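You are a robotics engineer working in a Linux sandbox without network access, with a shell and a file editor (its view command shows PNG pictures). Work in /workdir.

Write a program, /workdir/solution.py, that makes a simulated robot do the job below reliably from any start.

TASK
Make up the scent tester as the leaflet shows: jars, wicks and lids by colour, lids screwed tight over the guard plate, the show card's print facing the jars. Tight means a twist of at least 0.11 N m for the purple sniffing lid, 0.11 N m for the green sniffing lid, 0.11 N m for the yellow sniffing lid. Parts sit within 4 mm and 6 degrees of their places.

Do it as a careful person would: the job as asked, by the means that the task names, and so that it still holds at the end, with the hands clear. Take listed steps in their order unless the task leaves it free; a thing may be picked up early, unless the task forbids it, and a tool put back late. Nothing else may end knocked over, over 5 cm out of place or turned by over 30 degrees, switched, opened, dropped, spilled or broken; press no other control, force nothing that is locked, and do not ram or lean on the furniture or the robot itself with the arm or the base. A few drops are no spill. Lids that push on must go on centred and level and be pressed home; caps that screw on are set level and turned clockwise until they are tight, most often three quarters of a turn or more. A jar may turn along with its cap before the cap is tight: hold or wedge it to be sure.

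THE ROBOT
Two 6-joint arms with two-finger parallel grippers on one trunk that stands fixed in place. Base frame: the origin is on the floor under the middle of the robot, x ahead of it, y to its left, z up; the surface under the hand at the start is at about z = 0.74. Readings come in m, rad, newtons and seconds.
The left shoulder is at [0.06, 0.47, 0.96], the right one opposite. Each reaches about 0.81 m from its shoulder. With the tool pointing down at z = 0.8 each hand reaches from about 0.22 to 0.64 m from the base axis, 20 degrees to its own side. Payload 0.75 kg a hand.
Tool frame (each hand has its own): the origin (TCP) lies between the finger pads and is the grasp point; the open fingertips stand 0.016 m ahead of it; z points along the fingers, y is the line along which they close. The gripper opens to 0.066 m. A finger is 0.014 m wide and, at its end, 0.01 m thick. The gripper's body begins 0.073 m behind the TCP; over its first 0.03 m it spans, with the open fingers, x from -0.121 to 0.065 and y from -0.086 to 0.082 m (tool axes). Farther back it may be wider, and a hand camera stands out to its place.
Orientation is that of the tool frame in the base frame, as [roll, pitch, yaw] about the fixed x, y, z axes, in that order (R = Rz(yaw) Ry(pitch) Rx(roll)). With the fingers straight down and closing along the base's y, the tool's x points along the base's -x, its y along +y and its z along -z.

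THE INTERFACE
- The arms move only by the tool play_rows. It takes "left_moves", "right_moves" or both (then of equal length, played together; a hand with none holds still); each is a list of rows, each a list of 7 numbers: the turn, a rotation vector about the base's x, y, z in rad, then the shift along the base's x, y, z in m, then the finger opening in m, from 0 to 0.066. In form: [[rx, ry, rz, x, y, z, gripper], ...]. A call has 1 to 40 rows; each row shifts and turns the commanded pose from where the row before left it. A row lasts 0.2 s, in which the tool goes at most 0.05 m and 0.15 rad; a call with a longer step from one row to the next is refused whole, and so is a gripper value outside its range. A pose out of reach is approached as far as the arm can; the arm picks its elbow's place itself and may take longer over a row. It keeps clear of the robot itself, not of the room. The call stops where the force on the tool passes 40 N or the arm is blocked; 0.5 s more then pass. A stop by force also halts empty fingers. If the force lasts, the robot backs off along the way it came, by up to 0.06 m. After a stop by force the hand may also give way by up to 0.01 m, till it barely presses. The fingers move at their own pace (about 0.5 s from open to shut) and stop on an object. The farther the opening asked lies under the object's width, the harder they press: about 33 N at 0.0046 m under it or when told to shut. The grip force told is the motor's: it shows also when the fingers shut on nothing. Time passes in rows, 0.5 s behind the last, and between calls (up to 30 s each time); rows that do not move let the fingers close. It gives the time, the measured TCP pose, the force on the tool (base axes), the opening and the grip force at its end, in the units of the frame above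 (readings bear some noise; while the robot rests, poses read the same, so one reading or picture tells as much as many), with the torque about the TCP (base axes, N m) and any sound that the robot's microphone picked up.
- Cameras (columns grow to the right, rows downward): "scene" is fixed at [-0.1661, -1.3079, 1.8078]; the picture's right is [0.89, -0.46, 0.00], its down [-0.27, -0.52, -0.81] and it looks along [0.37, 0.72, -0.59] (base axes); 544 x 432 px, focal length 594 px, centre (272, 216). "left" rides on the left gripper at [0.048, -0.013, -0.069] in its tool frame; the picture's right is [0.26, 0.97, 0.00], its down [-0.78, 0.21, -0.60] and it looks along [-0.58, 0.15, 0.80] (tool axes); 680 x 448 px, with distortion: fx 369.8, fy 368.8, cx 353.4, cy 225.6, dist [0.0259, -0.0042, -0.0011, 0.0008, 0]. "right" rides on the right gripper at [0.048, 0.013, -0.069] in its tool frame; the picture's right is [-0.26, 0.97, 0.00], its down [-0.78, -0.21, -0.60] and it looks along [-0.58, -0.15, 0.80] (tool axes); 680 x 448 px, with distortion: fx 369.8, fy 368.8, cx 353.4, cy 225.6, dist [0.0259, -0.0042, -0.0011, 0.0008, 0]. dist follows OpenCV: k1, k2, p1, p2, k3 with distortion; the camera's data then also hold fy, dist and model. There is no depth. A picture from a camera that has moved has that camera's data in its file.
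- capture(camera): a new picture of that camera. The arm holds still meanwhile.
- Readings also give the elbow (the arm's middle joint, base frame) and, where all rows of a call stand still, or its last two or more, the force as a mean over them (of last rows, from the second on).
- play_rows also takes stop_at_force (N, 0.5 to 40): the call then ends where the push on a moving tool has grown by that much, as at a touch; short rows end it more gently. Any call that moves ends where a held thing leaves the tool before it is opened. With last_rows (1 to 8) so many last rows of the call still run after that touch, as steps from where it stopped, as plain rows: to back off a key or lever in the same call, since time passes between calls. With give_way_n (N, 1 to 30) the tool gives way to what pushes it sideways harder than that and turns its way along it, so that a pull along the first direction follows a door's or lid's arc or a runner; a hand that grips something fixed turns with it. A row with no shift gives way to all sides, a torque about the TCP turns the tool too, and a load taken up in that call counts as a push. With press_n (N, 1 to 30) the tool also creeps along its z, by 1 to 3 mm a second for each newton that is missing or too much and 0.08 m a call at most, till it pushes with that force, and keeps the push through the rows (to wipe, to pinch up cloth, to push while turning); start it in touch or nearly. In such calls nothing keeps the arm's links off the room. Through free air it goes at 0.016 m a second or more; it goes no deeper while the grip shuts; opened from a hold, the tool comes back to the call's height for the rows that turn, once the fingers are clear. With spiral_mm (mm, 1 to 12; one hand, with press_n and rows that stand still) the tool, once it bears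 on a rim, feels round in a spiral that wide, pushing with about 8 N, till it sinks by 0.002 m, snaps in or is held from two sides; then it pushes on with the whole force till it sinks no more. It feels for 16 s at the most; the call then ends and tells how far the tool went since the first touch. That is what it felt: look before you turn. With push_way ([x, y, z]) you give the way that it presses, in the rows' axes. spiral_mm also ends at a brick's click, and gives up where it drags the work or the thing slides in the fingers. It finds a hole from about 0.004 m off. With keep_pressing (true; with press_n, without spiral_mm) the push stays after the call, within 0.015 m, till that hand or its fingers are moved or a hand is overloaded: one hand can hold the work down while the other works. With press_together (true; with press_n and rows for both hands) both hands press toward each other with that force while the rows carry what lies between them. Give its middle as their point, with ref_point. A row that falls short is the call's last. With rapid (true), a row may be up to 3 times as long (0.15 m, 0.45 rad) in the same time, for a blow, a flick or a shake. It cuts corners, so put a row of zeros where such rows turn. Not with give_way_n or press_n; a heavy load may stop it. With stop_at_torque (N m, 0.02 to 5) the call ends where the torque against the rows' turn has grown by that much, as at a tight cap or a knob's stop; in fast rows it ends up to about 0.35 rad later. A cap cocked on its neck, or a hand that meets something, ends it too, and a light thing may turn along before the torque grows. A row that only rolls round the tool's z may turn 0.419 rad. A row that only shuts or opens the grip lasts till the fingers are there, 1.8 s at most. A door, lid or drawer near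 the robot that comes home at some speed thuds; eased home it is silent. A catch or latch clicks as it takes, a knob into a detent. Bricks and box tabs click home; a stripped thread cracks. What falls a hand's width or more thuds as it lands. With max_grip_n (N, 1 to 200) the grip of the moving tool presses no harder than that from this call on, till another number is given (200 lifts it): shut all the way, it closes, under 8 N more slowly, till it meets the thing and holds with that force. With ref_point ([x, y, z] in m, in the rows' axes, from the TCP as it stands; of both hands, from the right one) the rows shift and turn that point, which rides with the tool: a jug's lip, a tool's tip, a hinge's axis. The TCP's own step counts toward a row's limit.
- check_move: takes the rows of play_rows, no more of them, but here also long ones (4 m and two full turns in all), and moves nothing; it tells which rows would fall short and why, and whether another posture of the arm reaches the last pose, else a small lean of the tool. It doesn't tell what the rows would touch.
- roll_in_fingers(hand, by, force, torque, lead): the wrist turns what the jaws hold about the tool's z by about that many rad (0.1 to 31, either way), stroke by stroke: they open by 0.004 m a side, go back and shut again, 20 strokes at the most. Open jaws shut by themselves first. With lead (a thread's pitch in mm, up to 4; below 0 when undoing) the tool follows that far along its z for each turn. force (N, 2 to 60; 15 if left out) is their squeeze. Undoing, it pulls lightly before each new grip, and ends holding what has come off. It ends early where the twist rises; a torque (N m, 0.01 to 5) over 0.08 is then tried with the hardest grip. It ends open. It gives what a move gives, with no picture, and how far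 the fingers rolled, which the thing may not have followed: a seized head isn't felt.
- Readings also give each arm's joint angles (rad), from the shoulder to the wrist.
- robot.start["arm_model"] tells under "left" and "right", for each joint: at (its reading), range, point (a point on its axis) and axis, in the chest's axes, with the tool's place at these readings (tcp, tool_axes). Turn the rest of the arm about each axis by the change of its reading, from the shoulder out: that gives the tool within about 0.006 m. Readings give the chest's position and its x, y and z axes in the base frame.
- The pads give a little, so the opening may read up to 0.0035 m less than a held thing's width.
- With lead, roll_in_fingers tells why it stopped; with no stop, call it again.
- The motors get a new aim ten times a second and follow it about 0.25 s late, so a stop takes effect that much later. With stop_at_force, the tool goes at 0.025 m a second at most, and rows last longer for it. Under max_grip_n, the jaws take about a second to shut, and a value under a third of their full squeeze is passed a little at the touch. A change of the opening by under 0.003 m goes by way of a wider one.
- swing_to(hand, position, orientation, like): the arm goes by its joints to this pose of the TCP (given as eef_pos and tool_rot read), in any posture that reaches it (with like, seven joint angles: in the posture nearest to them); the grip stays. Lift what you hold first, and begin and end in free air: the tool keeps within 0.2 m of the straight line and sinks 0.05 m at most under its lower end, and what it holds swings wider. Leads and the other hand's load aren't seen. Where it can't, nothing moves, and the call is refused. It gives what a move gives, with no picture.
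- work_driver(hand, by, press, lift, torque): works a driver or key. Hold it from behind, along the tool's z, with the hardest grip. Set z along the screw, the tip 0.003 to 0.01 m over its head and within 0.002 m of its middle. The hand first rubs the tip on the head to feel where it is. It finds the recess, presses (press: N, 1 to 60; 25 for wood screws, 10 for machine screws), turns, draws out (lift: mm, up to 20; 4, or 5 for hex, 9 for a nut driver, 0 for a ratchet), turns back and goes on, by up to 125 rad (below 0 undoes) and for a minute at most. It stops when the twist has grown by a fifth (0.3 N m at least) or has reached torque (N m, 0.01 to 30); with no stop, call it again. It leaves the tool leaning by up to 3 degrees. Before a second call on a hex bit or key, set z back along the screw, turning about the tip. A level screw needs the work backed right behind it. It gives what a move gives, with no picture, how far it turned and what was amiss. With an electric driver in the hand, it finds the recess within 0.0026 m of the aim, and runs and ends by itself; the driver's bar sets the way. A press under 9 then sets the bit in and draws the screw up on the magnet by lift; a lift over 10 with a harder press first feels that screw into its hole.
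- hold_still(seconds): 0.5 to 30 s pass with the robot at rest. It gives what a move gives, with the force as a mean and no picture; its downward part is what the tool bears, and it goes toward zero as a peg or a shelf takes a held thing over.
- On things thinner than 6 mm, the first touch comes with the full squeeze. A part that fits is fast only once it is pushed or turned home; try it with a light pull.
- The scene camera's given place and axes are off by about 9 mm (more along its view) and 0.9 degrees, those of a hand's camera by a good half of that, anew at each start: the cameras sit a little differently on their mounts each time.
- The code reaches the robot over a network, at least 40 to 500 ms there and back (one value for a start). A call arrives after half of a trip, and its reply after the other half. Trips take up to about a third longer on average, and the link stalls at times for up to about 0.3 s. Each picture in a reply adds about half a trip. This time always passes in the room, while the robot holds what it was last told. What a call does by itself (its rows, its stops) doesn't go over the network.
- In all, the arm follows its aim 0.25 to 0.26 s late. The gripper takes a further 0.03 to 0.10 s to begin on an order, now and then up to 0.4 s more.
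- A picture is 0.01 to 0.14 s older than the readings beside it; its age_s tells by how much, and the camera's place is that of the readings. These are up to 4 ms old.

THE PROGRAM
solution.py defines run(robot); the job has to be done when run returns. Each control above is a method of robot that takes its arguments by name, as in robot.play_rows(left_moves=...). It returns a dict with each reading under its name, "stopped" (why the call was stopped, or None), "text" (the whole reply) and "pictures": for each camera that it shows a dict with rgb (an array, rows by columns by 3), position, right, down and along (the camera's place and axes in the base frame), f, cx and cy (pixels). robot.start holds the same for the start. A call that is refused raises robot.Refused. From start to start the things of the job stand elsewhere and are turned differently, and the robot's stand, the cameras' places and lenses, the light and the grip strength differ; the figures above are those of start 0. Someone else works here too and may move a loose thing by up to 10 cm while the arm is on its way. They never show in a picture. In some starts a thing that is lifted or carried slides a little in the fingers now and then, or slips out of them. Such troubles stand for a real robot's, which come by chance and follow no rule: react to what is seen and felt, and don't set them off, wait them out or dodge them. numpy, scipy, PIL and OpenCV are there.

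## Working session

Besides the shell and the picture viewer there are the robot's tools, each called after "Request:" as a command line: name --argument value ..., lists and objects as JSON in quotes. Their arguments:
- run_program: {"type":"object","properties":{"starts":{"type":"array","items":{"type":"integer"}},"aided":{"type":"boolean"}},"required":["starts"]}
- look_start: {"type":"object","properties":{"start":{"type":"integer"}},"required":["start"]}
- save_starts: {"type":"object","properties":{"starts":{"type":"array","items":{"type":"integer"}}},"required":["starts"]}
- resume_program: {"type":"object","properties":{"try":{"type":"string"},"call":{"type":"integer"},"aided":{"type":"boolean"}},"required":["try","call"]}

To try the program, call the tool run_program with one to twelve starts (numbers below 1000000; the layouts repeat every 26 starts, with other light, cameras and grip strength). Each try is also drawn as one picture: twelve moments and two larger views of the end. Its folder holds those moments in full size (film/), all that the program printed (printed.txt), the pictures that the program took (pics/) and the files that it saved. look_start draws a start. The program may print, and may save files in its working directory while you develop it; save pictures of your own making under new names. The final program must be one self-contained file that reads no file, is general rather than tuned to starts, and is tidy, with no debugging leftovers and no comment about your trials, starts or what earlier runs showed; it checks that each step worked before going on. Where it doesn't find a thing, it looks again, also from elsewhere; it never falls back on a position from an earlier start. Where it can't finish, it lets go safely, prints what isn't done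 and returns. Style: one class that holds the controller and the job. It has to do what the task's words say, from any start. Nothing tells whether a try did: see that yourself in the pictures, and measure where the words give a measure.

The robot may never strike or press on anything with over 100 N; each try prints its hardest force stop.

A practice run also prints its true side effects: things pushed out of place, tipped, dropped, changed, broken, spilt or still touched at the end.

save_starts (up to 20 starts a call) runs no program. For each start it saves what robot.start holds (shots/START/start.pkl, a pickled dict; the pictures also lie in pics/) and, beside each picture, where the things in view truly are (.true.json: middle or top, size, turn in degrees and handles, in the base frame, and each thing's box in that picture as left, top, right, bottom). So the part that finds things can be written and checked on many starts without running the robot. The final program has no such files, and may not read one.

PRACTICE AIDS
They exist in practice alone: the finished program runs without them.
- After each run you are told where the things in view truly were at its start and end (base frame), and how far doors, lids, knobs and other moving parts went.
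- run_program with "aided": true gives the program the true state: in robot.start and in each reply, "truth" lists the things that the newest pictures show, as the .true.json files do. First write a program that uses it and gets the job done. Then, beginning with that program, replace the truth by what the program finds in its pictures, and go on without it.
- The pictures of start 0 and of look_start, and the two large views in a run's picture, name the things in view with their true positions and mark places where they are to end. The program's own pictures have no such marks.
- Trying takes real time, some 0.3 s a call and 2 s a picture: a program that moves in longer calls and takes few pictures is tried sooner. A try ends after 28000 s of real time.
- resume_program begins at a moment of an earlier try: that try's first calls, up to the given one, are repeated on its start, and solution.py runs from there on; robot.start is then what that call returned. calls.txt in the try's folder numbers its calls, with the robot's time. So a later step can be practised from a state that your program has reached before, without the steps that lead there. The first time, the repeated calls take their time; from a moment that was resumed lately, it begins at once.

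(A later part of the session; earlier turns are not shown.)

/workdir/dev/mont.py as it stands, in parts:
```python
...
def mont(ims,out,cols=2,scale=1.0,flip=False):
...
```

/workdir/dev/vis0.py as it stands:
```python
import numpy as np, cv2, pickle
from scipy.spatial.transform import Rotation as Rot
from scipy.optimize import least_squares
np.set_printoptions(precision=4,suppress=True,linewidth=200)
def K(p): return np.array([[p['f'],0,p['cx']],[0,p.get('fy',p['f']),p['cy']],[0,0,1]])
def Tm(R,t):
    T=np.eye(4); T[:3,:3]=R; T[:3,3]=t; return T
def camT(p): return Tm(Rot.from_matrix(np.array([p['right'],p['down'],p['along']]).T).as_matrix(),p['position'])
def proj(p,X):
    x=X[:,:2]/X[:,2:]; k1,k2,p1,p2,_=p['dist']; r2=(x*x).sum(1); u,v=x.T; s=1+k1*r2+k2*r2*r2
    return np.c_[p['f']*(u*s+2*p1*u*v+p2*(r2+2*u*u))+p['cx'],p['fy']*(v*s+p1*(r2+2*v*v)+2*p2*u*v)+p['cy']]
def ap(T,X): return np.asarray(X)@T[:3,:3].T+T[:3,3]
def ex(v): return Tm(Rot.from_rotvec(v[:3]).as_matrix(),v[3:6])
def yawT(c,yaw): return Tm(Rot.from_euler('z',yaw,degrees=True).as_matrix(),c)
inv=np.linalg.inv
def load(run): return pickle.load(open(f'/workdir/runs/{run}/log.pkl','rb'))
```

```bash
cd /workdir; cat dev/fit0.py dev/cal1.py dev/col0.py dev/mont.py dev/lay.py; cat shots/0/pics/000_scene.true.json | head -c 3500
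```

```text
from vis0 import *; from kin import *
from scipy.ndimage import gaussian_filter1d
def seg(a,b,step=.003,m=.002):
    a,b=np.array(a,float),np.array(b,float); L=np.linalg.norm(b-a); n=max(1,int((L-2*m)/step)+1); t=(b-a)/L
    return a+t*np.linspace(m,L-m,n)[:,None],np.tile(t,(n,1))
def rect(cx,cy,hx,hy,z):
    c=[(cx-hx,cy-hy,z),(cx+hx,cy-hy,z),(cx+hx,cy+hy,z),(cx-hx,cy+hy,z)]
    return [(c[i],c[(i+1)%4],np.array([(0,-1,0),(1,0,0),(0,1,0),(-1,0,0)][i])) for i in range(4)]
def fingers(p):
    g=cv2.GaussianBlur(p['rgb'],(0,0),1.5).max(2); m=(g<42).astype(np.uint8)
    m=cv2.morphologyEx(m,cv2.MORPH_OPEN,np.ones((7,7)))
    return cv2.dilate(m,np.ones((9,9)))>0
def profile(p,img,uv,n,r):
    s=np.arange(-r-3,r+3.01,.5); t=np.c_[-n[:,1],n[:,0]]; P=0
    for k in (-1.5,0,1.5):
        q=(uv[:,None]+k*t[:,None]+s[None,:,None]*n[:,None]).astype(np.float32)
        P=P+cv2.remap(img,q[...,0],q[...,1],cv2.INTER_CUBIC,borderMode=cv2.BORDER_REPLICATE)/3
    return s,P
def measure(p,img,mask,X,Tn,r,sign=None):
    uv=proj(p,X); d=proj(p,X+1e-4*Tn)-uv; d/=np.linalg.norm(d,axis=1,keepdims=True); n=np.c_[-d[:,1],d[:,0]]
    s,P=profile(p,img,uv,n,r); G=gaussian_filter1d(P,1.6,axis=1,order=1)*2
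    g=np.linalg.norm(G,axis=2)
    if sign is not None: g=np.where((sign[:,None]*G.sum(2))<0,0,g)
    pk=np.zeros_like(g); pk[:,1:-1]=np.where((g[:,1:-1]>=g[:,:-2])&(g[:,1:-1]>g[:,2:]),g[:,1:-1],0); pk[:,abs(s)>r]=0
    i=(np.sqrt(pk)*np.exp(-.5*(s/(.7*r))**2)).argmax(1).clip(1,len(s)-2); a=np.arange(len(i))
    y0,y1,y2=g[a,i-1],g[a,i],g[a,i+1]; off=s[i]+.25*(y0-y2)/np.minimum(y0-2*y1+y2,-1e-6)
    ok=(pk[a,i]>3)&(X[:,2]>.02)&(uv[:,0]>4)&(uv[:,0]<675)&(uv[:,1]>4)&(uv[:,1]<443)
    m=uv+off[:,None]*n
    for w in (uv,m): ok&=~mask[w[:,1].round().astype(int).clip(0,447),w[:,0].round().astype(int).clip(0,679)]
    return m,n,ok,y1
G0=dict(lx=.027,ly=.009,lc=-.054,pitch=.066,lz=.028,ox=.099,oy=.065,pc=-.011,ph=.0225,pi=.0205,pz=.026,fz=.008,sc=.058,sh=.003,si=.002,sz=.026,sl=.083)
def base_edges(G,c,which):
    E=[]
    for k in (-1,0,1):
        for a,b,n in rect(k*G['pitch'],G['lc'],G['lx'],G['ly'],G['lz']): E.append(('label',a,b,1))
    for a,b,n in rect(0,0,G['ox'],G['oy'],.028):
        if (c-a)@n<0: E.append(('outer',a,b,-1))
        elif which>1: E.append(('outer2',a,b,0))
    if which>0:
      for k in (-1,0,1):
        for (a,b,n),(a2,b2,_),(a3,b3,_) in zip(rect(k*G['pitch'],G['pc'],G['ph'],G['ph'],.028),rect(k*G['pitch'],G['pc'],G['pi'],G['pi'],G['pz']),rect(k*G['pitch'],G['pc'],G['pi'],G['pi'],G['fz'])):
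            u=(c-a2)@n/(c[2]-.028)
            if u>1.2: E.append(('near_top',a,b,1))
            elif 0.05<u<.6: E.append(('near_in',a2,b2,1))
            elif u<-.25: E.append(('far_in',a2,b2,1)); E.append(('floor',a3,b3,-1))
      for (a,b,n),(a2,b2,_) in list(zip(rect(0,G['sc'],G['sl'],G['sh'],.028),rect(0,G['sc'],G['sl']-G['sh']+G['si'],G['si'],G['sz']))):
            u=(c-a2)@n/(c[2]-.028)
            if u>.9: E.append(('s_top',a,b,1))
            elif u<.3: E.append(('s_in',a2,b2,1))
    return E
def samples(E,counts=None):
    P,Tn,S,N,C=[],[],[],[],[]
    for j,(nm,a,b,sg) in enumerate(E):
        a,b=np.array(a),np.array(b); L=np.linalg.norm(b-a); n=counts[j] if counts else max(2,int(L/.003)); f=(np.arange(n)+.5)/n*.9+.05
        P.append(a+f[:,None]*(b-a)); Tn.append(np.tile((b-a)/L,(n,1))); S+= [sg]*n; N+=[nm]*n; C.append(n)
    return np.vstack(P),np.vstack(Tn),np.array(S),np.array(N),C
def coarse(p,T):
    """search over small camera turns for the labels and outline"""
    img=cv2.GaussianBlur(p['rgb'].astype(np.float32),(0,0),2); gx=cv2.Sobel(img.sum(2),-1,1,0); gy=cv2.Sobel(img.sum(2),-1,0,1); mk=fingers(p); gx[mk]=0; gy[mk]=0
    P,Tn,S,N,_=samples(base_edges(G0,inv(T)[:3,3],0)); best=(-1e9,)
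    for rz in np.radians(np.arange(-7,7.1,1.4)):
      for sc in (-.06,-.03,0,.03,.06):
        T1=ex([0,0,rz,0,0,sc*T[2,3]])@T; X=ap(T1,P); uv=proj(p,X); d=proj(p,X+1e-4*Tn@T1[:3,:3].T)-uv; d/=np.linalg.norm(d,axis=1,keepdims=True); n=np.c_[-d[:,1],d[:,0]]*S[:,None]
        o=np.stack(np.meshgrid(np.arange(-54,55,3),np.arange(-54,55,3)),-1).reshape(-1,2); q=(uv[None,::2]+o[:,None]).astype(np.float32)
        v=cv2.remap(gx,q[...,0],q[...,1],0)*n[::2,0]+cv2.remap(gy,q[...,0],q[...,1],0)*n[::2,1]
        v=np.clip(v,-150,150).sum(1); i=v.argmax()
        if v[i]>best[0]: best=(v[i],ex([-o[i,1]/400,o[i,0]/400,0,0,0,0])@T1)
    return best[1]
def fitbase(p,T,G=G0,which=0,rs=(14,10,6,4,3,2)):
    img=p['rgb'].astype(np.float32); mk=fingers(p)
    for r in rs:
        P,Tn,S,N,_=samples(base_edges(G,inv(T)[:3,3],which))
        m,n,ok,_=measure(p,img,mk,ap(T,P),Tn@T[:3,:3].T,r,S)
        f=lambda v:((proj(p,ap(T@ex(v),P[ok]))-m[ok])*n[ok]).sum(1)
        s=least_squares(f,np.zeros(6),loss='cauchy',f_scale=r/6,x_scale=[1,1,1,.1,.1,.1]); T=T@ex(s.x)
    return T,np.median(abs(s.fun)),ok.sum()
def draw(p,T,P,im=None,col=(0,0,255),z=1):
    im=cv2.resize(p['rgb'][...,::-1],None,fx=z,fy=z,interpolation=cv2.INTER_CUBIC) if im is None else im
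    for u in proj(p,ap(T,P)): 
        if abs(u).max()<5000: cv2.circle(im,tuple(int(round(16*((v+.5)*z-.5))) for v in u),16,col,-1,cv2.LINE_AA,4)
    return im
from cal0 import *
np.set_printoptions(precision=2,suppress=True,linewidth=200)
CAL={}
for run in ('005_start1','005_start2','005_start4'):
  for h in SH:
    V=[o for o in out if o[0]==run and o[2]==h]
    r=V[13][4][3]; Tt=Tm(Rot.from_euler('xyz',r[h+'_tool_rot']).as_matrix(),r[h+'_eef_pos']); 
    Ms=np.array([inv(Tm(Rot.from_euler('xyz',o[4][3][h+'_tool_rot']).as_matrix(),o[4][3][h+'_eef_pos']))@camT(o[3]) for o in V]); M=Tm(Rot.from_matrix(Ms[:,:3,:3]).mean().as_matrix(),np.median(Ms[:,:3,3],0))
    print(run,h,'M',1000*M[:3,3],1000*Ms[:12,:3,3].std(0),1000*Ms[12:18,:3,3].std(0),1000*Ms[18:,:3,3].std(0))
    Q=[]
    for o in V:
        Tt=camT(o[3])@inv(M); q=ik(o[2],Tt[:3,3],Tt[:3,:3]); Q.append((q,grav(o[2],q)))
    def f(x,raw=False):
        m=x.reshape(4,6); res=[]
        for o,(q,g) in zip(V,Q):
            qq=q+m[1]; p,R=fk(h,qq); pt,ax,w,_=frames(h,qq); p=p+m[2,0]*(pt[2]-pt[1])/L1+m[2,1]*(pt[3]-pt[2])/L2
            C=Tm(np.eye(3),SH[h])@ex(m[3])@Tm(R,p-SH[h])@M@ex(m[0]); D=inv(o[6])@C@o[5]
            res.append(np.r_[Rot.from_matrix(D[:3,:3]).as_rotvec()/.002,D[:3,3]/.0003])
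        if raw: return np.array(res)*np.r_[[np.degrees(.002)]*3,[.3]*3]
        return np.r_[np.ravel(res),(m/np.array([[.01]*3+[.005]*3,[.04]*6,[.002]*6,[.02]*3+[.007]*3])).ravel()]
    s=least_squares(f,np.zeros(24),x_scale=.01,loss='soft_l1'); r=f(s.x,True); print(np.sqrt((r**2).mean(0)),1000*s.x)
    CAL[run,h]=M@ex(s.x[:6])
    if run=='005_start4' and h=='right': print(r[:20])
pickle.dump(CAL,open('/tmp/mounts.pkl','wb'))
from mont import mont
V=[o for o in out if o[0]=='005_start1' and o[2]=='right' and o[1]=='fing']
mont([(255*(o[3]['rgb'][...,::-1]/255.)**.5).astype(np.uint8) for o in V[:6:]][::1][:6],'/tmp/a.png',2,1)
import json,cv2,numpy as np,collections
np.set_printoptions(precision=2,suppress=True,linewidth=200)
S=collections.defaultdict(list); crops=[]
for s in range(26):
  for c in ('left','right'):
    im=cv2.imread(f'../shots/{s}/pics/000_{c}.png'); hsv=cv2.cvtColor(cv2.GaussianBlur(im,(0,0),1).astype(np.float32)/255,cv2.COLOR_BGR2HSV); H,Sa,V=hsv.transpose(2,0,1)
    m=(H>5)&(H<50)&(Sa>.1)&(Sa<.55)&(V>.22)
    if m.mean()>.1: S['table'].append([*np.percentile(H[m],[5,50,95]),*np.percentile(Sa[m],[5,50,95]),*np.percentile(V[m],[5,50,95])])
    f=hsv[400:440,600:670].reshape(-1,3); S['finger'].append([*np.percentile(f[:,0],[5,50,95]),*np.percentile(f[:,1],[5,50,95]),*np.percentile(f[:,2],[5,50,95])])
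    for t in json.load(open(f'../shots/{s}/pics/000_{c}.true.json'))['things']:
        if 'box' not in t: continue
        l,tp,r,b=t['box']; p=hsv[tp:b,l:r].reshape(-1,3); n=t['name']; w=n.split()[0]
        rng={'purple':(230,310,.15),'green':(80,170,.15),'yellow':(36,70,.55),'teal':(165,215,.4)}.get(w)
        if 'ticket' in n: continue
        if rng: m=(p[:,0]>rng[0])&(p[:,0]<rng[1])&(p[:,1]>rng[2])&(p[:,2]>.1)
        elif n=='tester base': m=(p[:,2]>.85*np.percentile(p[:,2],90))&(p[:,1]<.25)
        elif n=='guard plate': m=(p[:,1]<.2)&(p[:,2]>.2)
        else: continue
        if m.sum()>150: S[n].append([*np.percentile(p[m,0],[5,50,95]),*np.percentile(p[m,1],[5,50,95]),*np.percentile(p[m,2],[5,50,95])])
for n,v in S.items():
    v=np.array(v); print('%22s'%n,len(v),'H',v[:,0].min().round(),np.percentile(v[:,1],[0,50,100]).round(),v[:,2].max().round(),'S',v[:,3].min().round(2),np.percentile(v[:,4],[0,50,100]),v[:,5].max().round(2),'V',v[:,6].min().round(2),np.percentile(v[:,7],[0,50,100]),v[:,8].max().round(2))
from mont import mont
mont([f'../shots/{s}/pics/000_{c}.png' for s in range(5,23) for c in ('right',)],'/tmp/a.png',4,.55,True)
import cv2, sys, numpy as np
def mont(ims,out,cols=2,scale=1.0,flip=False):
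    ims=[cv2.imread(f) if isinstance(f,str) else f for f in ims]
    if flip: ims=[i[::-1,::-1] for i in ims]
    h=max(i.shape[0] for i in ims); w=max(i.shape[1] for i in ims)
    ims=[cv2.copyMakeBorder(np.ascontiguousarray(i),0,h-i.shape[0]+2,0,w-i.shape[1]+2,cv2.BORDER_CONSTANT) for i in ims]
    while len(ims)%cols: ims.append(np.zeros_like(ims[0]))
    m=np.vstack([np.hstack(ims[i:i+cols]) for i in range(0,len(ims),cols)])
    if scale!=1: m=cv2.resize(m,None,fx=scale,fy=scale,interpolation=cv2.INTER_AREA if scale<1 else cv2.INTER_CUBIC)
    cv2.imwrite(out,m)
if __name__=='__main__':
    mont(sys.argv[4:],sys.argv[1],int(sys.argv[2]),float(sys.argv[3]),True)
import json, numpy as np
def layout(s):
    T={}
    for c in ['scene','left','right']:
        for t in json.load(open(f'/workdir/shots/{s}/pics/000_{c}.true.json'))['things']: T[t['name']]=t
    return T
{"time_s": 0.0, "things": [{"name": "tester base", "centre": [0.45, -0.097, 0.754], "size": [0.198, 0.13, 0.028], "yaw": -103.0, "tilt": 0, "foot_top_z": [0.74, 0.768], "box": [232, 209, 294, 264]}, {"name": "purple scent jar", "centre": [0.62, 0.035, 0.77], "size": [0.04, 0.04, 0.061], "yaw": 151.0, "tilt": 0, "foot_top_z": [0.74, 0.801], "box": [284, 182, 297, 204]}, {"name": "purple scent wick", "centre": [0.658, 0.201, 0.762], "size": [0.019, 0.019, 0.044], "yaw": -153.0, "tilt": 0, "foot_top_z": [0.74, 0.784], "box": [273, 161, 279, 175]}, {"name": "green scent jar", "centre": [0.417, 0.098, 0.77], "size": [0.04, 0.04, 0.061], "yaw": 68.0, "tilt": 0, "foot_top_z": [0.74, 0.801], "box": [216, 189, 230, 212]}, {"name": "green scent wick", "centre": [0.693, 0.093, 0.762], "size": [0.019, 0.019, 0.044], "yaw": -21.0, "tilt": 0, "foot_top_z": [0.74, 0.784], "box": [298, 174, 304, 188]}, {"name": "yellow scent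 jar", "centre": [0.499, 0.128, 0.77], "size": [0.04, 0.04, 0.061], "yaw": 97.0, "tilt": 0, "foot_top_z": [0.74, 0.801], "box": [234, 178, 251, 201]}, {"name": "yellow scent wick", "centre": [0.486, 0.188, 0.762], "size": [0.019, 0.019, 0.044], "yaw": 163.0, "tilt": 0, "foot_top_z": [0.74, 0.784], "box": [228, 176, 234, 190]}, {"name": "guard plate", "centre": [0.623, -0.122, 0.747], "size": [0.19, 0.049, 0.014], "yaw": -72.0, "tilt": 0, "foot_top_z": [0.74, 0.754], "box": [288, 207, 348, 245]}, {"name": "teal show card", "centre": [0.625, -0.375, 0.801], "size": [0.16, 0.003, 0.11], "yaw": -106.0, "tilt": 1, "foot_top_z": [0.746, 0.856], "box": [358, 225, 384, 292]}, {"name": "purple sniffing lid", "centre": [0.481, -0.365, 0.748], "size": [0.039, 0.039, 0.016], "yaw": 87.0, "tilt": 0, "foot_top_z": [0.74, 0.756], "box": [312, 283, 328, 298]}, {"name": "green sniffing lid", "centre": [0.472, -0.256, 0.748], "size": [0.039, 0.039, 0.016], "yaw": 76.0, "tilt": 0, "foot_top_z": [0.74, 0.756], "box": [289, 260, 303, 274]}, {"name": "yellow sniffing lid", "centre": [0.366, -0.322, 0.748], "size": [0.039, 0.039, 0.016], "yaw": 116.0, "tilt": 0, "foot_top_z": [0.74, 0.756], "box": [265, 287, 281, 302]}, {"name": "small left-foot grey bear slipper", "centre": [0.387, 0.361, 0.773], "size": [0.07, 0.172, 0.058], "yaw": -88.0, "tilt": 0, "foot_top_z": [0.744, 0.802]}, {"name": "purple size ticket", "centre": [0.541, 0.355, 0.767], "size": [0.05, 0.003, 0.042], "yaw": -90.0, "tilt": 0, "foot_top_z": [0.746, 0.788], "box": [221, 146, 229, 160]}, {"name": "grey size ticket", "centre": [0.577, 0.355, 0.767], "size": [0.05, 0.003, 0.042], "yaw": -90.0, "tilt": 0, "foot_top_z": [0.746, 0.788]}, {"name": "small right-foot purple rabbit slipper", "centre": [0.387, 0.458, 0.768], "size":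 [0.064, 0.15, 0.047], "yaw": 85.0, "tilt": 0, "foot_top_z": [0.744, 0.791], "box": [152, 146, 162, 157]}]}
```

View /workdir/start0/pics/000_scene.png

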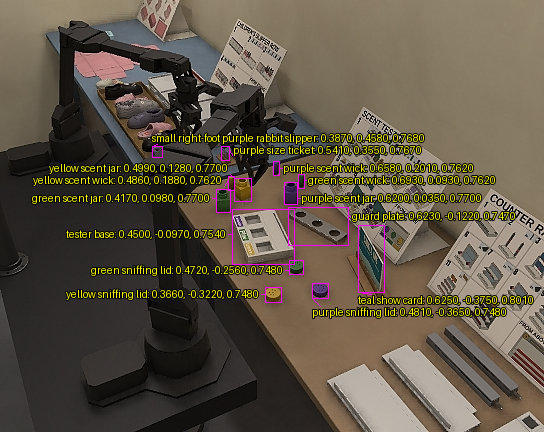

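```bash
cd /workdir/dev; cat e1.py; python -c "
from vis0 import *
st,log=load('004_start0')
for i,(tag,c,d) in enumerate(log): print(i,tag,c,np.round(d['pictures'][c]['position'],3),np.round(d['pictures'][c]['along'],2))
print(st.keys())
"; ls ../runs/004_start0 ../runs/004_start0/pics | head -60; sed -i 's/l,tp,r,b=t\[.box.\]; p=/l,tp,r,b=t["box"]; l=max(l,0); tp=max(tp,0); p=/' col0.py; sed -i '/^from mont/,$d' col0.py; python col0.py
```

```text
def run(robot):
    print(os.getcwd(),os.listdir('.'),os.path.exists('/workdir/dev'),[a for a in dir(robot) if not a.startswith('_')])
    x=X(robot); print(robot.start.keys()); print(robot.start['truth'])
    h='right'; D=np.radians
    def look(h,tgt,dist,az,tilt,tag,roll=0):
        R=toolR(D(az),D(tilt),D(roll)); al=R@np.array([-.58,.15 if h=='left' else -.15,.8])
        p=np.array(tgt)-al*dist
        x.go(h,p,R); d=x.snap(h,tag); return d
    x.go('left',[.33,.3,1.0])
    d=look(h,[.45,-.097,.76],.16,20,-20,'base'); print(d['text']); print(x.last.keys())
    look(h,[.45,-.097,.76],.12,45,0,'base')
    look(h,[.45,-.097,.76],.12,90,0,'base')
    look(h,[.45,-.097,.76],.14,0,10,'base')
    look(h,[.623,-.122,.75],.16,30,10,'plate')
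    look(h,[.623,-.122,.75],.12,60,20,'plate')
    look(h,[.76,-.15,.87],.25,10,30,'leaf')
    look(h,[.76,-.05,.87],.2,20,35,'leaf')
    look(h,[.76,-.22,.87],.16,10,35,'leaf')
    look(h,[.625,-.375,.80],.16,0,15,'card')
    look(h,[.48,-.3,.75],.10,0,0,'lids')
    look(h,[.366,-.322,.75],.04,0,0,'lids')
    x.go(h,[.3,-.35,1.0],toolR(0,0))
    h='left'
    look(h,[.5,.12,.77],.16,-40,-10,'jars')
    look(h,[.417,.098,.78],.08,-40,0,'jars')
    look(h,[.499,.128,.78],.08,-40,0,'jars')
    look(h,[.499,.128,.78],.14,-20,25,'jars')
    look(h,[.499,.128,.78],.12,-40,-30,'jars')
    x.save()
0 base right [ 0.377 -0.088  0.993] [ 0.3  -0.05 -0.95]
1 base right [ 0.344 -0.162  0.914] [ 0.49  0.29 -0.82]
2 base right [ 0.417 -0.217  0.926] [ 0.13  0.58 -0.8 ]
3 base right [ 0.29  -0.07   0.911] [ 0.71 -0.16 -0.69]
4 plate right [ 0.452 -0.179  0.92 ] [ 0.68  0.23 -0.7 ]
5 plate right [ 0.51  -0.253  0.866] [ 0.53  0.64 -0.56]
6 leaf right [ 0.452 -0.156  0.986] [ 0.9   0.01 -0.43]
7 leaf right [ 0.494 -0.105  0.961] [ 0.92  0.17 -0.34]
8 leaf right [ 0.526 -0.224  0.932] [ 0.93  0.02 -0.36]
9 card right [ 0.438 -0.339  0.945] [ 0.75 -0.15 -0.64]
10 lids right [ 0.374 -0.274  0.904] [ 0.59 -0.14 -0.79]
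11 lids right [ 0.291 -0.305  0.85 ] [ 0.57 -0.15 -0.81]
12 jars left [0.395 0.162 0.992] [ 0.42 -0.17 -0.89]
13 jars left [0.327 0.143 0.906] [ 0.52 -0.24 -0.82]
14 jars left [0.406 0.17  0.917] [ 0.53 -0.26 -0.8 ]
15 jars left [0.303 0.165 0.884] [ 0.85 -0.15 -0.5 ]
16 jars left [0.432 0.128 0.972] [ 0.32 -0.03 -0.95]
dict_keys(['stopped', 'text', 'clock', 'left_eef_pos', 'left_tool_rot', 'left_force', 'left_moment', 'left_opening', 'left_finger_force', 'left_joint angles', 'left_elbow', 'right_eef_pos', 'right_tool_rot', 'right_force', 'right_moment', 'right_opening', 'right_finger_force', 'right_joint angles', 'right_elbow', 'chest position', 'chest axes', 'truth', 'pictures', 'arm_model'])
../runs/004_start0:
calls.txt
film
film.png
log.pkl
pics
printed.txt
solution.py

../runs/004_start0/pics:
000_left.json
000_left.png
000_right.json
000_right.png
000_scene.json
000_scene.png
003_right.json
003_right.png
006_right.json
006_right.png
008_right.json
008_right.png
011_right.json
011_right.png
014_right.json
014_right.png
016_right.json
016_right.png
019_right.json
019_right.png
021_right.json
021_right.png
023_right.json
023_right.png
026_right.json
026_right.png
028_right.json
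028_right.png
031_right.json
031_right.png
035_left.json
035_left.png
037_left.json
037_left.png
039_left.json
039_left.png
042_left.json
042_left.png
044_left.json
044_left.png
                 table 52 H 12.0 [27. 36. 47.] 50.0 S 0.1 [0.12 0.24 0.49] 0.52 V 0.23 [0.29 0.44 0.66] 0.77
                finger 52 H 0.0 [ 22. 180. 260.] 357.0 S 0.0 [0.02 0.08 0.21] 0.74 V 0.02 [0.03 0.26 0.71] 0.75
           tester base 50 H 0.0 [ 24. 187. 240.] 271.0 S 0.0 [0.01 0.07 0.17] 0.22 V 0.26 [0.43 0.7  0.93] 1.0
      purple scent jar 26 H 250.0 [253. 259. 274.] 300.0 S 0.19 [0.44 0.54 0.6 ] 0.83 V 0.11 [0.2  0.27 0.37] 0.58
     purple scent wick 23 H 247.0 [250. 258. 269.] 295.0 S 0.19 [0.49 0.52 0.56] 0.65 V 0.11 [0.22 0.31 0.44] 0.71
       green scent jar 29 H 82.0 [108. 123. 143.] 156.0 S 0.2 [0.35 0.41 0.51] 0.77 V 0.11 [0.21 0.28 0.36] 0.58
      green scent wick 23 H 85.0 [107. 117. 134.] 143.0 S 0.18 [0.39 0.43 0.46] 0.55 V 0.11 [0.18 0.24 0.31] 0.5
      yellow scent jar 31 H 38.0 [40. 47. 51.] 53.0 S 0.56 [0.69 0.78 0.86] 1.0 V 0.15 [0.2  0.38 0.49] 0.73
     yellow scent wick 24 H 38.0 [42. 47. 53.] 54.0 S 0.57 [0.65 0.71 0.77] 0.87 V 0.14 [0.24 0.38 0.55] 0.75
           guard plate 45 H 0.0 [ 27. 168. 240.] 320.0 S 0.0 [0.02 0.07 0.18] 0.2 V 0.21 [0.3  0.41 0.63] 0.89
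        teal show card 28 H 182.0 [188. 193. 198.] 200.0 S 0.41 [0.57 0.76 0.82] 0.86 V 0.11 [0.2  0.24 0.31] 0.36
   purple sniffing lid 26 H 246.0 [248. 254. 265.] 292.0 S 0.19 [0.38 0.49 0.56] 0.59 V 0.14 [0.34 0.54 0.67] 0.73
    green sniffing lid 28 H 86.0 [108. 127. 137.] 142.0 S 0.2 [0.34 0.44 0.51] 0.58 V 0.11 [0.13 0.42 0.6 ] 0.62
   yellow sniffing lid 25 H 39.0 [42. 48. 52.] 52.0 S 0.55 [0.58 0.61 0.78] 0.86 V 0.19 [0.25 0.65 0.81] 0.94
```

```bash
cd /workdir/dev; P=../runs/004_start0/pics; python mont.py /tmp/m1.png 2 1 $P/035_left.png $P/037_left.png $P/039_left.png $P/042_left.png $P/016_right.png $P/031_right.png
```

```text
(no output)
```

View /tmp/m1.png

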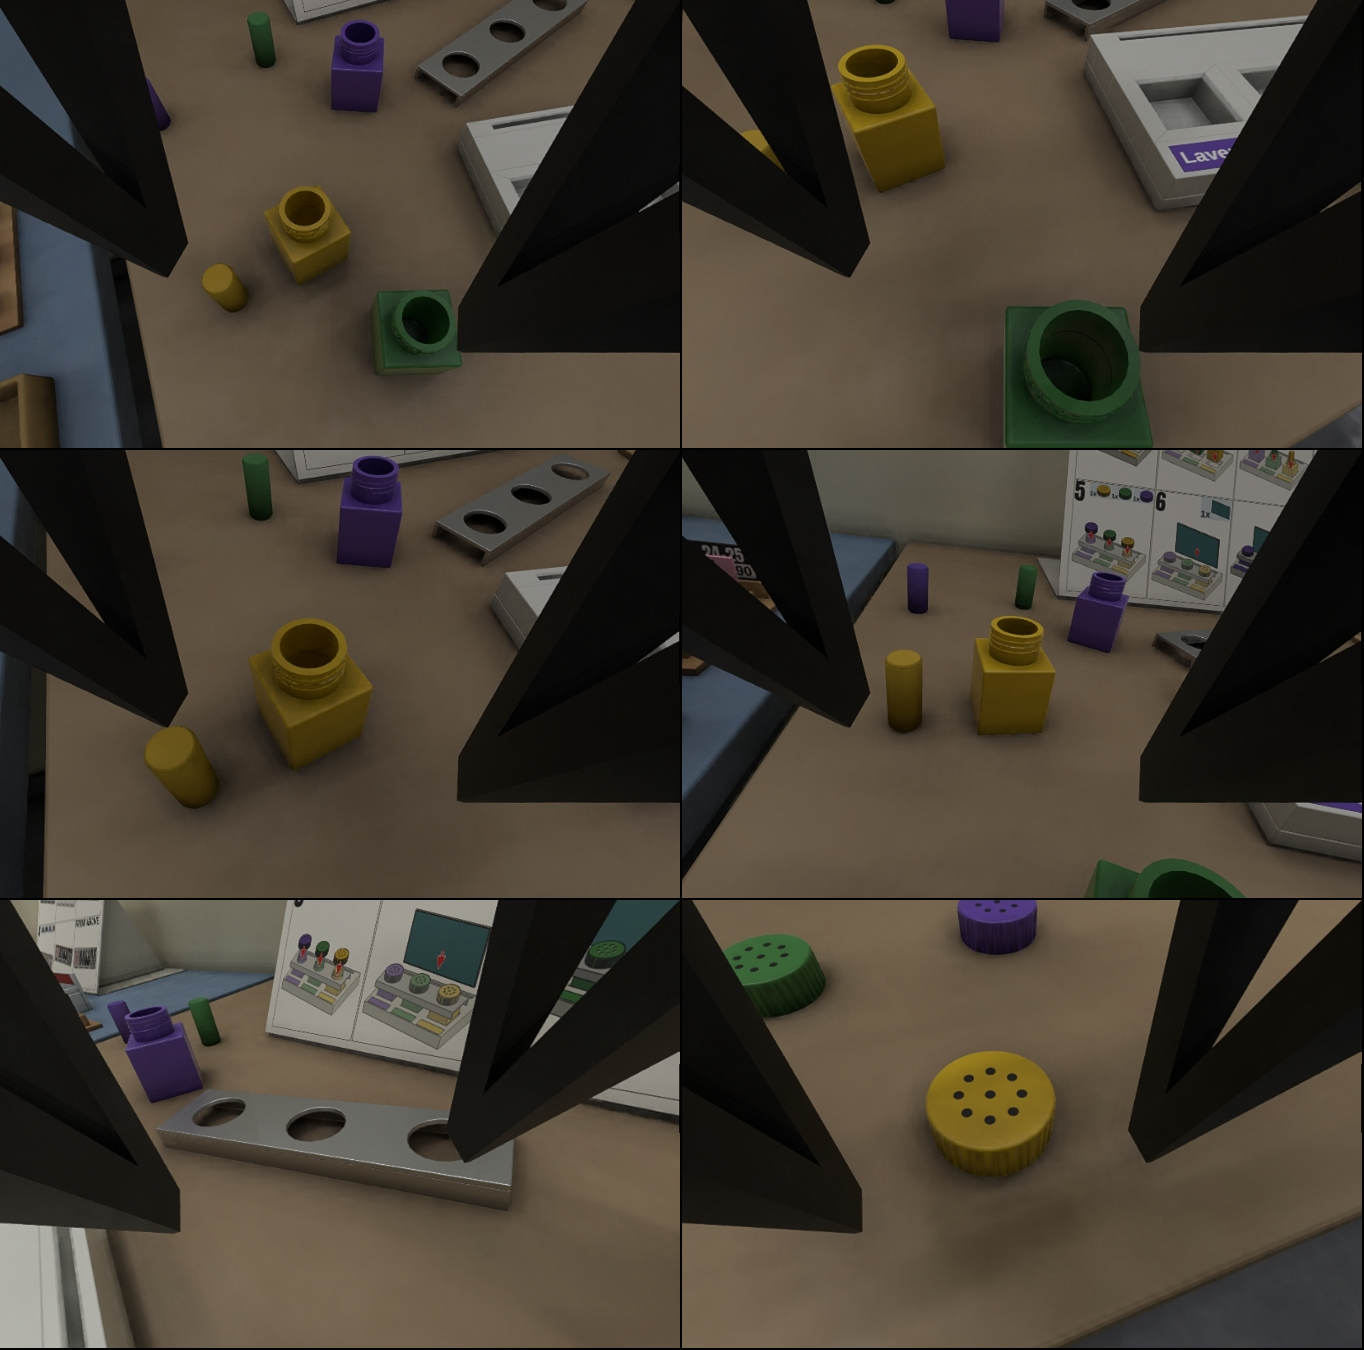

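```bash
cd /workdir/dev; cat cal0.py | head -30; cat > fg0.py <<'E'
from vis0 import *; from kin import *
from mont import mont
out=pickle.load(open('/tmp/fits2.pkl','rb')); CAL=pickle.load(open('/tmp/mounts.pkl','rb'))
V=[o for o in out if o[1]=='fing']
for o in V: print(o[0],o[2],o[4][3][o[2]+'_opening'],end=' | ')
V1=[o for o in V if o[0]=='005_start2' and o[2]=='right']
g=lambda o:(255*(o[3]['rgb'][...,::-1]/255.)**.45).astype(np.uint8)
mont([g(V1[i]) for i in (0,2,3,5)],'/tmp/m2.png',2,1)
E
python fg0.py
```

```text
from fit0 import *
out=pickle.load(open('/tmp/fits2.pkl','rb'))
def frames(h,q):
    s=SG[h]; A=Rz(s*q[0]); B=A@Ry(q[1]+q[2]); C=B@Rz(s*q[3]); R=C@Ry(q[4])@Rz(s*q[5])
    e=SH[h]+L1*(A@Ry(q[1]+BEND))[:,2]; w=e+L2*B[:,2]
    return [SH[h],SH[h],e,w,w,w],[s*np.array([0,0,1.]),A[:,1],A[:,1],s*B[:,2],C[:,1],s*R[:,2]],w,R
def grav(h,q):
    pt,ax,w,R=frames(h,q); e=pt[2]
    ms=[(1,.8,SH[h]+.67*(e-SH[h])),(2,.75,e+.55*(w-e)),(4,.9,w+R@[-.012,0,.085])]
    return np.array([sum(ax[j]@np.cross(c-pt[j],[0,0,-9.81*m]) for k,m,c in ms if k>=min(j,4)) for j in range(6)])
if __name__=='__main__':
  for run in ('005_start1','005_start2','005_start4'):
    V=[o for o in out if o[0]==run and o[1]=='view']; M={}
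    for h in SH:
        o=[o for o in V if o[2]==h][0]; r=o[4][3]; Tt=Tm(Rot.from_euler('xyz',r[h+'_tool_rot']).as_matrix(),r[h+'_eef_pos']); M[h]=inv(Tt)@camT(o[3])
        if run=='005_start1': print(M[h])
    Q=[]
    for o in V:
        Tt=camT(o[3])@inv(M[o[2]]); q=ik(o[2],Tt[:3,3],Tt[:3,:3]); Q.append((q,grav(o[2],q)))
    for name,use in (('mount',[0]),('off',[0,1]),('off+grav',[0,1,2]),('off+grav+root',[0,1,2,3]),('off+root',[0,1,3])):
        def f(x,raw=False):
            x=x.copy(); b=x[:3]; X=x[3:].reshape(2,4,6)*np.isin(np.arange(4),use)[None,:,None]; res=[]
            for o,(q,g) in zip(V,Q):
                h=o[2]; m=X[int(h=='right')]; p,R=fk(h,q+m[1]+m[2]*g); C=Tm(np.eye(3),SH[h])@ex(m[3])@Tm(R,p-SH[h])@M[h]@ex(m[0]); D=inv(o[6]@ex([0,0,b[2],b[0],b[1],0]))@C@o[5]
                res.append(np.r_[Rot.from_matrix(D[:3,:3]).as_rotvec()/.002,D[:3,3]/.0003])
            if raw: return np.array(res)*np.r_[[np.degrees(.002)]*3,[.3]*3]
            return np.r_[np.ravel(res),b/[.0003,.0003,.005],(x[3:].reshape(2,4,6)/np.array([[.01]*3+[.004]*3,[.05]*6,[.01,.01,.01,.1,.1,.3],[.02]*3+[.005]*3])).ravel()]
        s=least_squares(f,np.zeros(51),x_scale=.01); r=f(s.x,True)
        print(run,name,'rms deg/mm',np.sqrt((r[:12]**2).mean(0)).round(2),np.sqrt((r[12:]**2).mean(0)).round(2))
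        if name.startswith('off+grav'): print((1000*s.x[3:].reshape(8,6)).round(1).reshape(2,4,6)[:,use].reshape(2,-1))
005_start1 left 0.0658 | 005_start1 left 0.0497 | 005_start1 left 0.036 | 005_start1 left 0.0202 | 005_start1 left 0.0081 | 005_start1 left 0.0001 | 005_start1 right 0.0657 | 005_start1 right 0.0499 | 005_start1 right 0.0358 | 005_start1 right 0.0203 | 005_start1 right 0.0079 | 005_start1 right 0.0 | 005_start2 left 0.0658 | 005_start2 left 0.0501 | 005_start2 left 0.0361 | 005_start2 left 0.02 | 005_start2 left 0.0081 | 005_start2 left 0.0 | 005_start2 right 0.0659 | 005_start2 right 0.05 | 005_start2 right 0.0359 | 005_start2 right 0.02 | 005_start2 right 0.0081 | 005_start2 right 0.0003 | 005_start4 left 0.066 | 005_start4 left 0.05 | 005_start4 left 0.0361 | 005_start4 left 0.02 | 005_start4 left 0.0079 | 005_start4 left 0.0004 | 005_start4 right 0.0659 | 005_start4 right 0.05 | 005_start4 right 0.0361 | 005_start4 right 0.0199 | 005_start4 right 0.0082 | 005_start4 right 0.0 | 
```

View /tmp/m2.png

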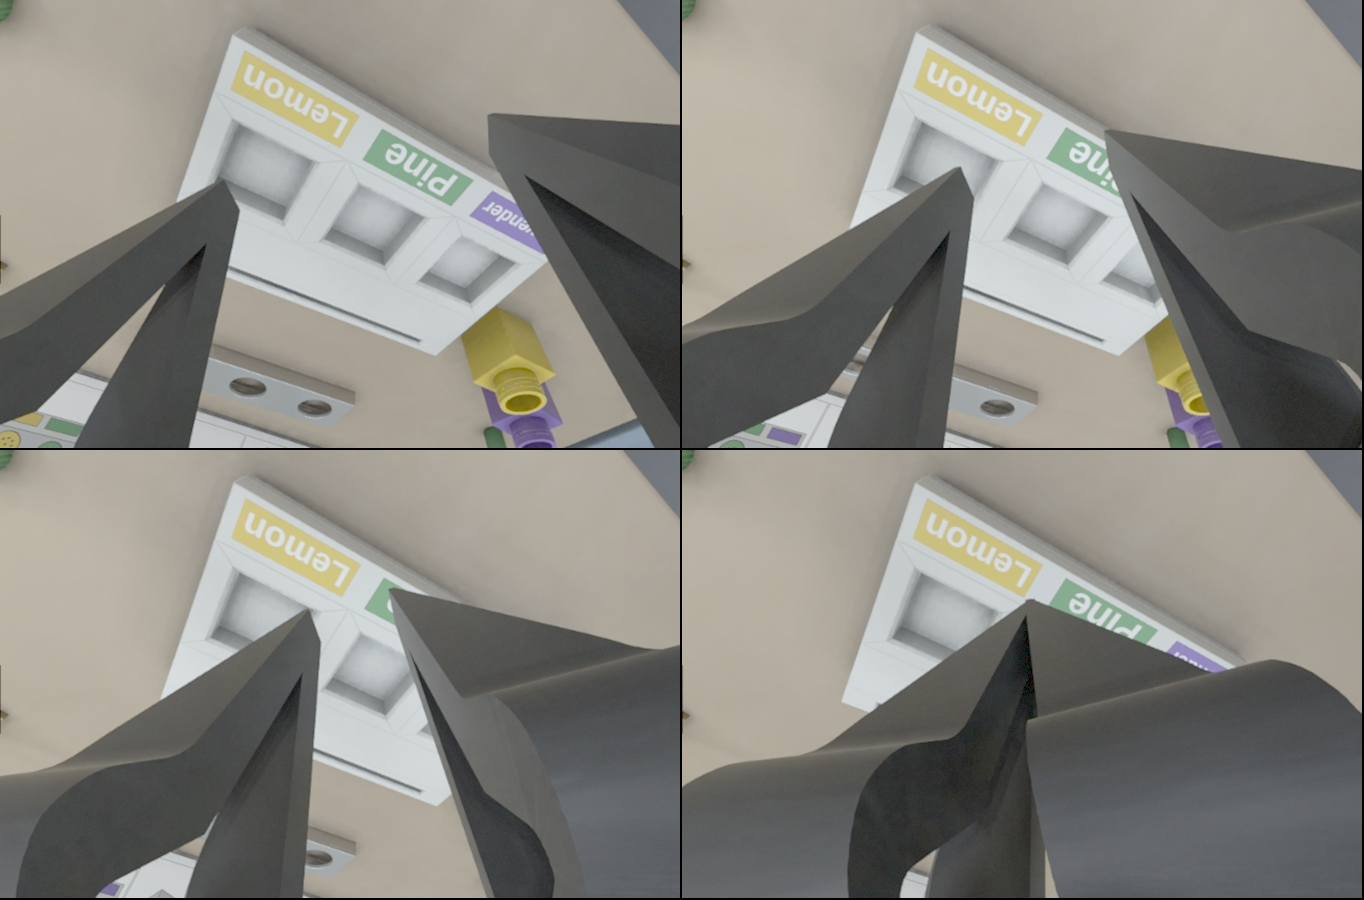

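```bash
cd /workdir/dev; cat e3.py; cat fr0.py; python fr0.py | head -70
```

```text
def run(robot):
    x=X(robot); rec=[]; rng=np.random.default_rng(int(robot.start['left_eef_pos'][0]*1e4))
    def keep(h,tag): rec.append((tag,h,x.cmd[h],{k:v for k,v in x.last.items() if k not in('pictures','text','truth')}))
    for h in SH: x.go(h,[.3,-SG[h]*.35,1.0],toolR(0,0))
    for h in SH:
        for k in range(7):
            while True:
                az=SG[h]*rng.uniform(.45,.85); t=rng.choice([0,0,.3,.6]); r=rng.uniform(.42,.585)+.2*np.sin(t)
                p=np.array([.06+r*np.cos(az),SH[h][1]+r*np.sin(az),.88]); R=toolR(az+rng.uniform(-.5,.5),t,rng.uniform(-.5,.5)*(t==0)); q0=ik(h,p,R)
                if q0 is not None and q0[2]>.6 and p[0]<.53: break
            x.go(h,p,R); keep(h,'big')
            if k<2:
                for i in range(2): x.last=robot.hold_still(seconds=1.); keep(h,'hold')
                for i in range(4): x.go(h,p,R); keep(h,'zero')
            q=q0
            for i in range(26):
                s=rng.choice([.005,.015,.04])*np.array([.5,1,1.5,1,1,1]); q=q0+np.clip(q-q0+s*rng.normal(size=6)*(rng.random(6)<.8),-np.array([.03,.04,.06,.05,.05,.05]),[.03,.04,.06,.05,.05,.05])
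                x.go(h,*fk(h,q)); keep(h,'small')
                if i%6==0: x.last=robot.hold_still(seconds=.5); keep(h,'hold')
        x.go(h,[.3,-SG[h]*.35,1.0],toolR(0,0))
    pickle.dump((robot.start,x.log,rec),open('log.pkl','wb'))
from vis0 import *; from kin import *
def frames(h,q):
    s=SG[h]; A=Rz(s*q[0]); B=A@Ry(q[1]+q[2]); C=B@Rz(s*q[3]); R=C@Ry(q[4])@Rz(s*q[5])
    e=SH[h]+L1*(A@Ry(q[1]+BEND))[:,2]; w=e+L2*B[:,2]
    return [SH[h],SH[h],e,w,w,w],[s*np.array([0,0,1.]),A[:,1],A[:,1],s*B[:,2],C[:,1],s*R[:,2]],w,R
def grav(h,q):
    pt,ax,w,R=frames(h,q); e=pt[2]
    ms=[(1,.8,SH[h]+.67*(e-SH[h])),(2,.75,e+.55*(w-e)),(4,.9,w+R@[-.012,0,.085])]
    return np.array([sum(ax[j]@np.cross(c-pt[j],[0,0,-9.81*m]) for k,m,c in ms if k>=min(j,4)) for j in range(6)])
np.set_printoptions(linewidth=200,formatter={'float':lambda v:'%5.1f'%v})
def data(run,h):
    st,log,rec=load(run); D=[]
    for tag,hh,cmd,r in rec:
        if hh!=h: continue
        q=ik(h,np.array(r[h+'_eef_pos']),Rot.from_euler('xyz',r[h+'_tool_rot']).as_matrix()); D.append((tag,ik(h,*cmd),q,grav(h,q)))
    return D
if __name__=='__main__':
 for run in ('006_start5','006_start6','006_start7'):
  for h in SH:
    D=data(run,h); C=1e3*np.array([d[1] for d in D]); Q=1e3*np.array([d[2] for d in D]); G=np.array([d[3] for d in D]); sm=np.array([d[0]=='small' for d in D])[1:]
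    print(run,h)
    for j in range(6):
        def f(x):
            mid=C[1:,j]+x[0]+x[1]*G[1:,j]; b=x[2]+x[3]*abs(G[1:,j]); u=Q[:-1,j]-mid
            return (mid+np.clip(u*x[4],-b,b)-Q[1:,j])[sm]
        s=least_squares(lambda x:np.r_[f(x),x[1]*.05,x[3]*.1],[np.mean(Q[:,j]-C[:,j]),0,4,0,1]); r=f(s.x); mv=abs(np.diff(Q[:,j]))[sm]>5
        print('  ',j,s.x,'rms %.2f moved %.2f'%(r.std(),r[mv].std()),'tau',G[:,j].min().round(2),G[:,j].max().round(2))
006_start5 left
   0 [ -9.2   0.0   3.1  -0.0   0.8] rms 1.60 moved 2.32 tau 0.0 0.0
   1 [-56.8   8.4  46.3  -2.0   0.9] rms 2.00 moved 4.50 tau 6.82 10.16
   2 [ 72.1 -19.8  39.6  -7.5   0.7] rms 7.85 moved 10.83 tau 3.37 4.2
   3 [ 21.3 -23.8   6.7 -21.9   0.6] rms 2.89 moved 3.66 tau -0.19 0.09
   4 [ 23.7 -54.9  16.3  -8.7   0.8] rms 7.51 moved 10.25 tau 0.04 0.38
   5 [-18.7  46.2   8.2  -4.7   0.5] rms 4.95 moved 6.28 tau -0.01 0.01
006_start5 right
   0 [ -4.8  -0.0   3.9   0.0   0.8] rms 1.85 moved 3.33 tau 0.0 0.0
   1 [-35.6   5.1 -14.5   4.4   0.9] rms 2.73 moved 6.38 tau 7.27 9.88
   2 [-60.4  18.2  39.9  -7.0   0.7] rms 8.23 moved 10.70 tau 3.5 4.22
   3 [ 14.6 -47.6   5.6  -6.9   0.7] rms 3.39 moved 4.33 tau -0.12 0.28
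   4 [  9.9 -44.6  12.3 -15.9   0.8] rms 7.12 moved 9.50 tau -0.04 0.4
   5 [-11.4 -12.6   7.3  -3.8   0.7] rms 4.97 moved 7.05 tau -0.01 0.01
006_start6 left
   0 [ -5.5   0.0   3.9   0.0   0.8] rms 1.57 moved 2.42 tau 0.0 0.0
   1 [-38.6   5.4   1.0   2.8   1.0] rms 2.14 moved 5.25 tau 7.21 8.97
   2 [-10.1   5.1  -5.8   3.8   0.8] rms 5.00 moved 6.76 tau 3.37 4.02
   3 [ 18.5 -51.1   3.5  -3.9   0.5] rms 2.96 moved 3.59 tau -0.23 0.14
   4 [  2.3  17.2   7.8  15.9   0.9] rms 4.89 moved 7.12 tau 0.02 0.39
   5 [-14.3 -132.6   5.9  20.3   0.7] rms 4.77 moved 6.33 tau -0.0 0.01
006_start6 right
   0 [ -5.1   0.0   3.4  -0.0   0.7] rms 1.91 moved 2.95 tau 0.0 0.0
   1 [ 16.3  -2.1  11.5   1.3   0.9] rms 2.00 moved 4.98 tau 6.61 9.76
   2 [-142.8  44.1 -37.5  13.7   0.9] rms 6.27 moved 9.61 tau 3.26 4.12
   3 [ 14.4 -104.0   5.1   0.2   0.5] rms 3.08 moved 4.05 tau -0.09 0.08
   4 [  0.2 -34.0  18.4 -33.7   0.8] rms 6.81 moved 9.50 tau 0.02 0.39
   5 [ -9.9 -165.1   5.6  -6.3   0.6] rms 4.55 moved 5.94 tau -0.01 0.01
006_start7 left
   0 [ -6.9   0.0   3.1   0.0   0.7] rms 1.71 moved 2.51 tau 0.0 0.0
   1 [-52.3   7.0  -0.6   2.7   1.0] rms 1.82 moved 3.30 tau 7.0 9.31
   2 [ 18.1   0.8  -2.0   2.7   0.9] rms 3.76 moved 5.74 tau 3.44 4.12
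   3 [ 22.6 -89.3   7.7 -23.8   0.7] rms 5.32 moved 6.98 tau -0.14 0.23
   4 [ -2.9 -15.7   6.4  11.4   0.7] rms 5.53 moved 7.12 tau 0.02 0.49
   5 [-18.7  49.0  10.7 -12.5   0.6] rms 8.37 moved 10.57 tau -0.01 0.01
006_start7 right
   0 [ -7.2  -0.0   3.1  -0.0   0.7] rms 1.43 moved 2.22 tau 0.0 0.0
   1 [-68.5   9.1  -8.7   3.7   0.9] rms 2.71 moved 6.30 tau 7.74 10.04
   2 [266.4 -69.2  42.5  -7.2   0.7] rms 8.73 moved 11.54 tau 3.54 4.11
   3 [ 18.2 -39.1   3.4   6.4   0.5] rms 3.20 moved 4.19 tau -0.27 0.14
   4 [ 18.2 -27.4  11.7  16.7   1.0] rms 7.41 moved 10.28 tau -0.01 0.37
   5 [-15.3  -1.4   7.8   3.8   0.8] rms 6.07 moved 9.04 tau -0.01 0.01
```

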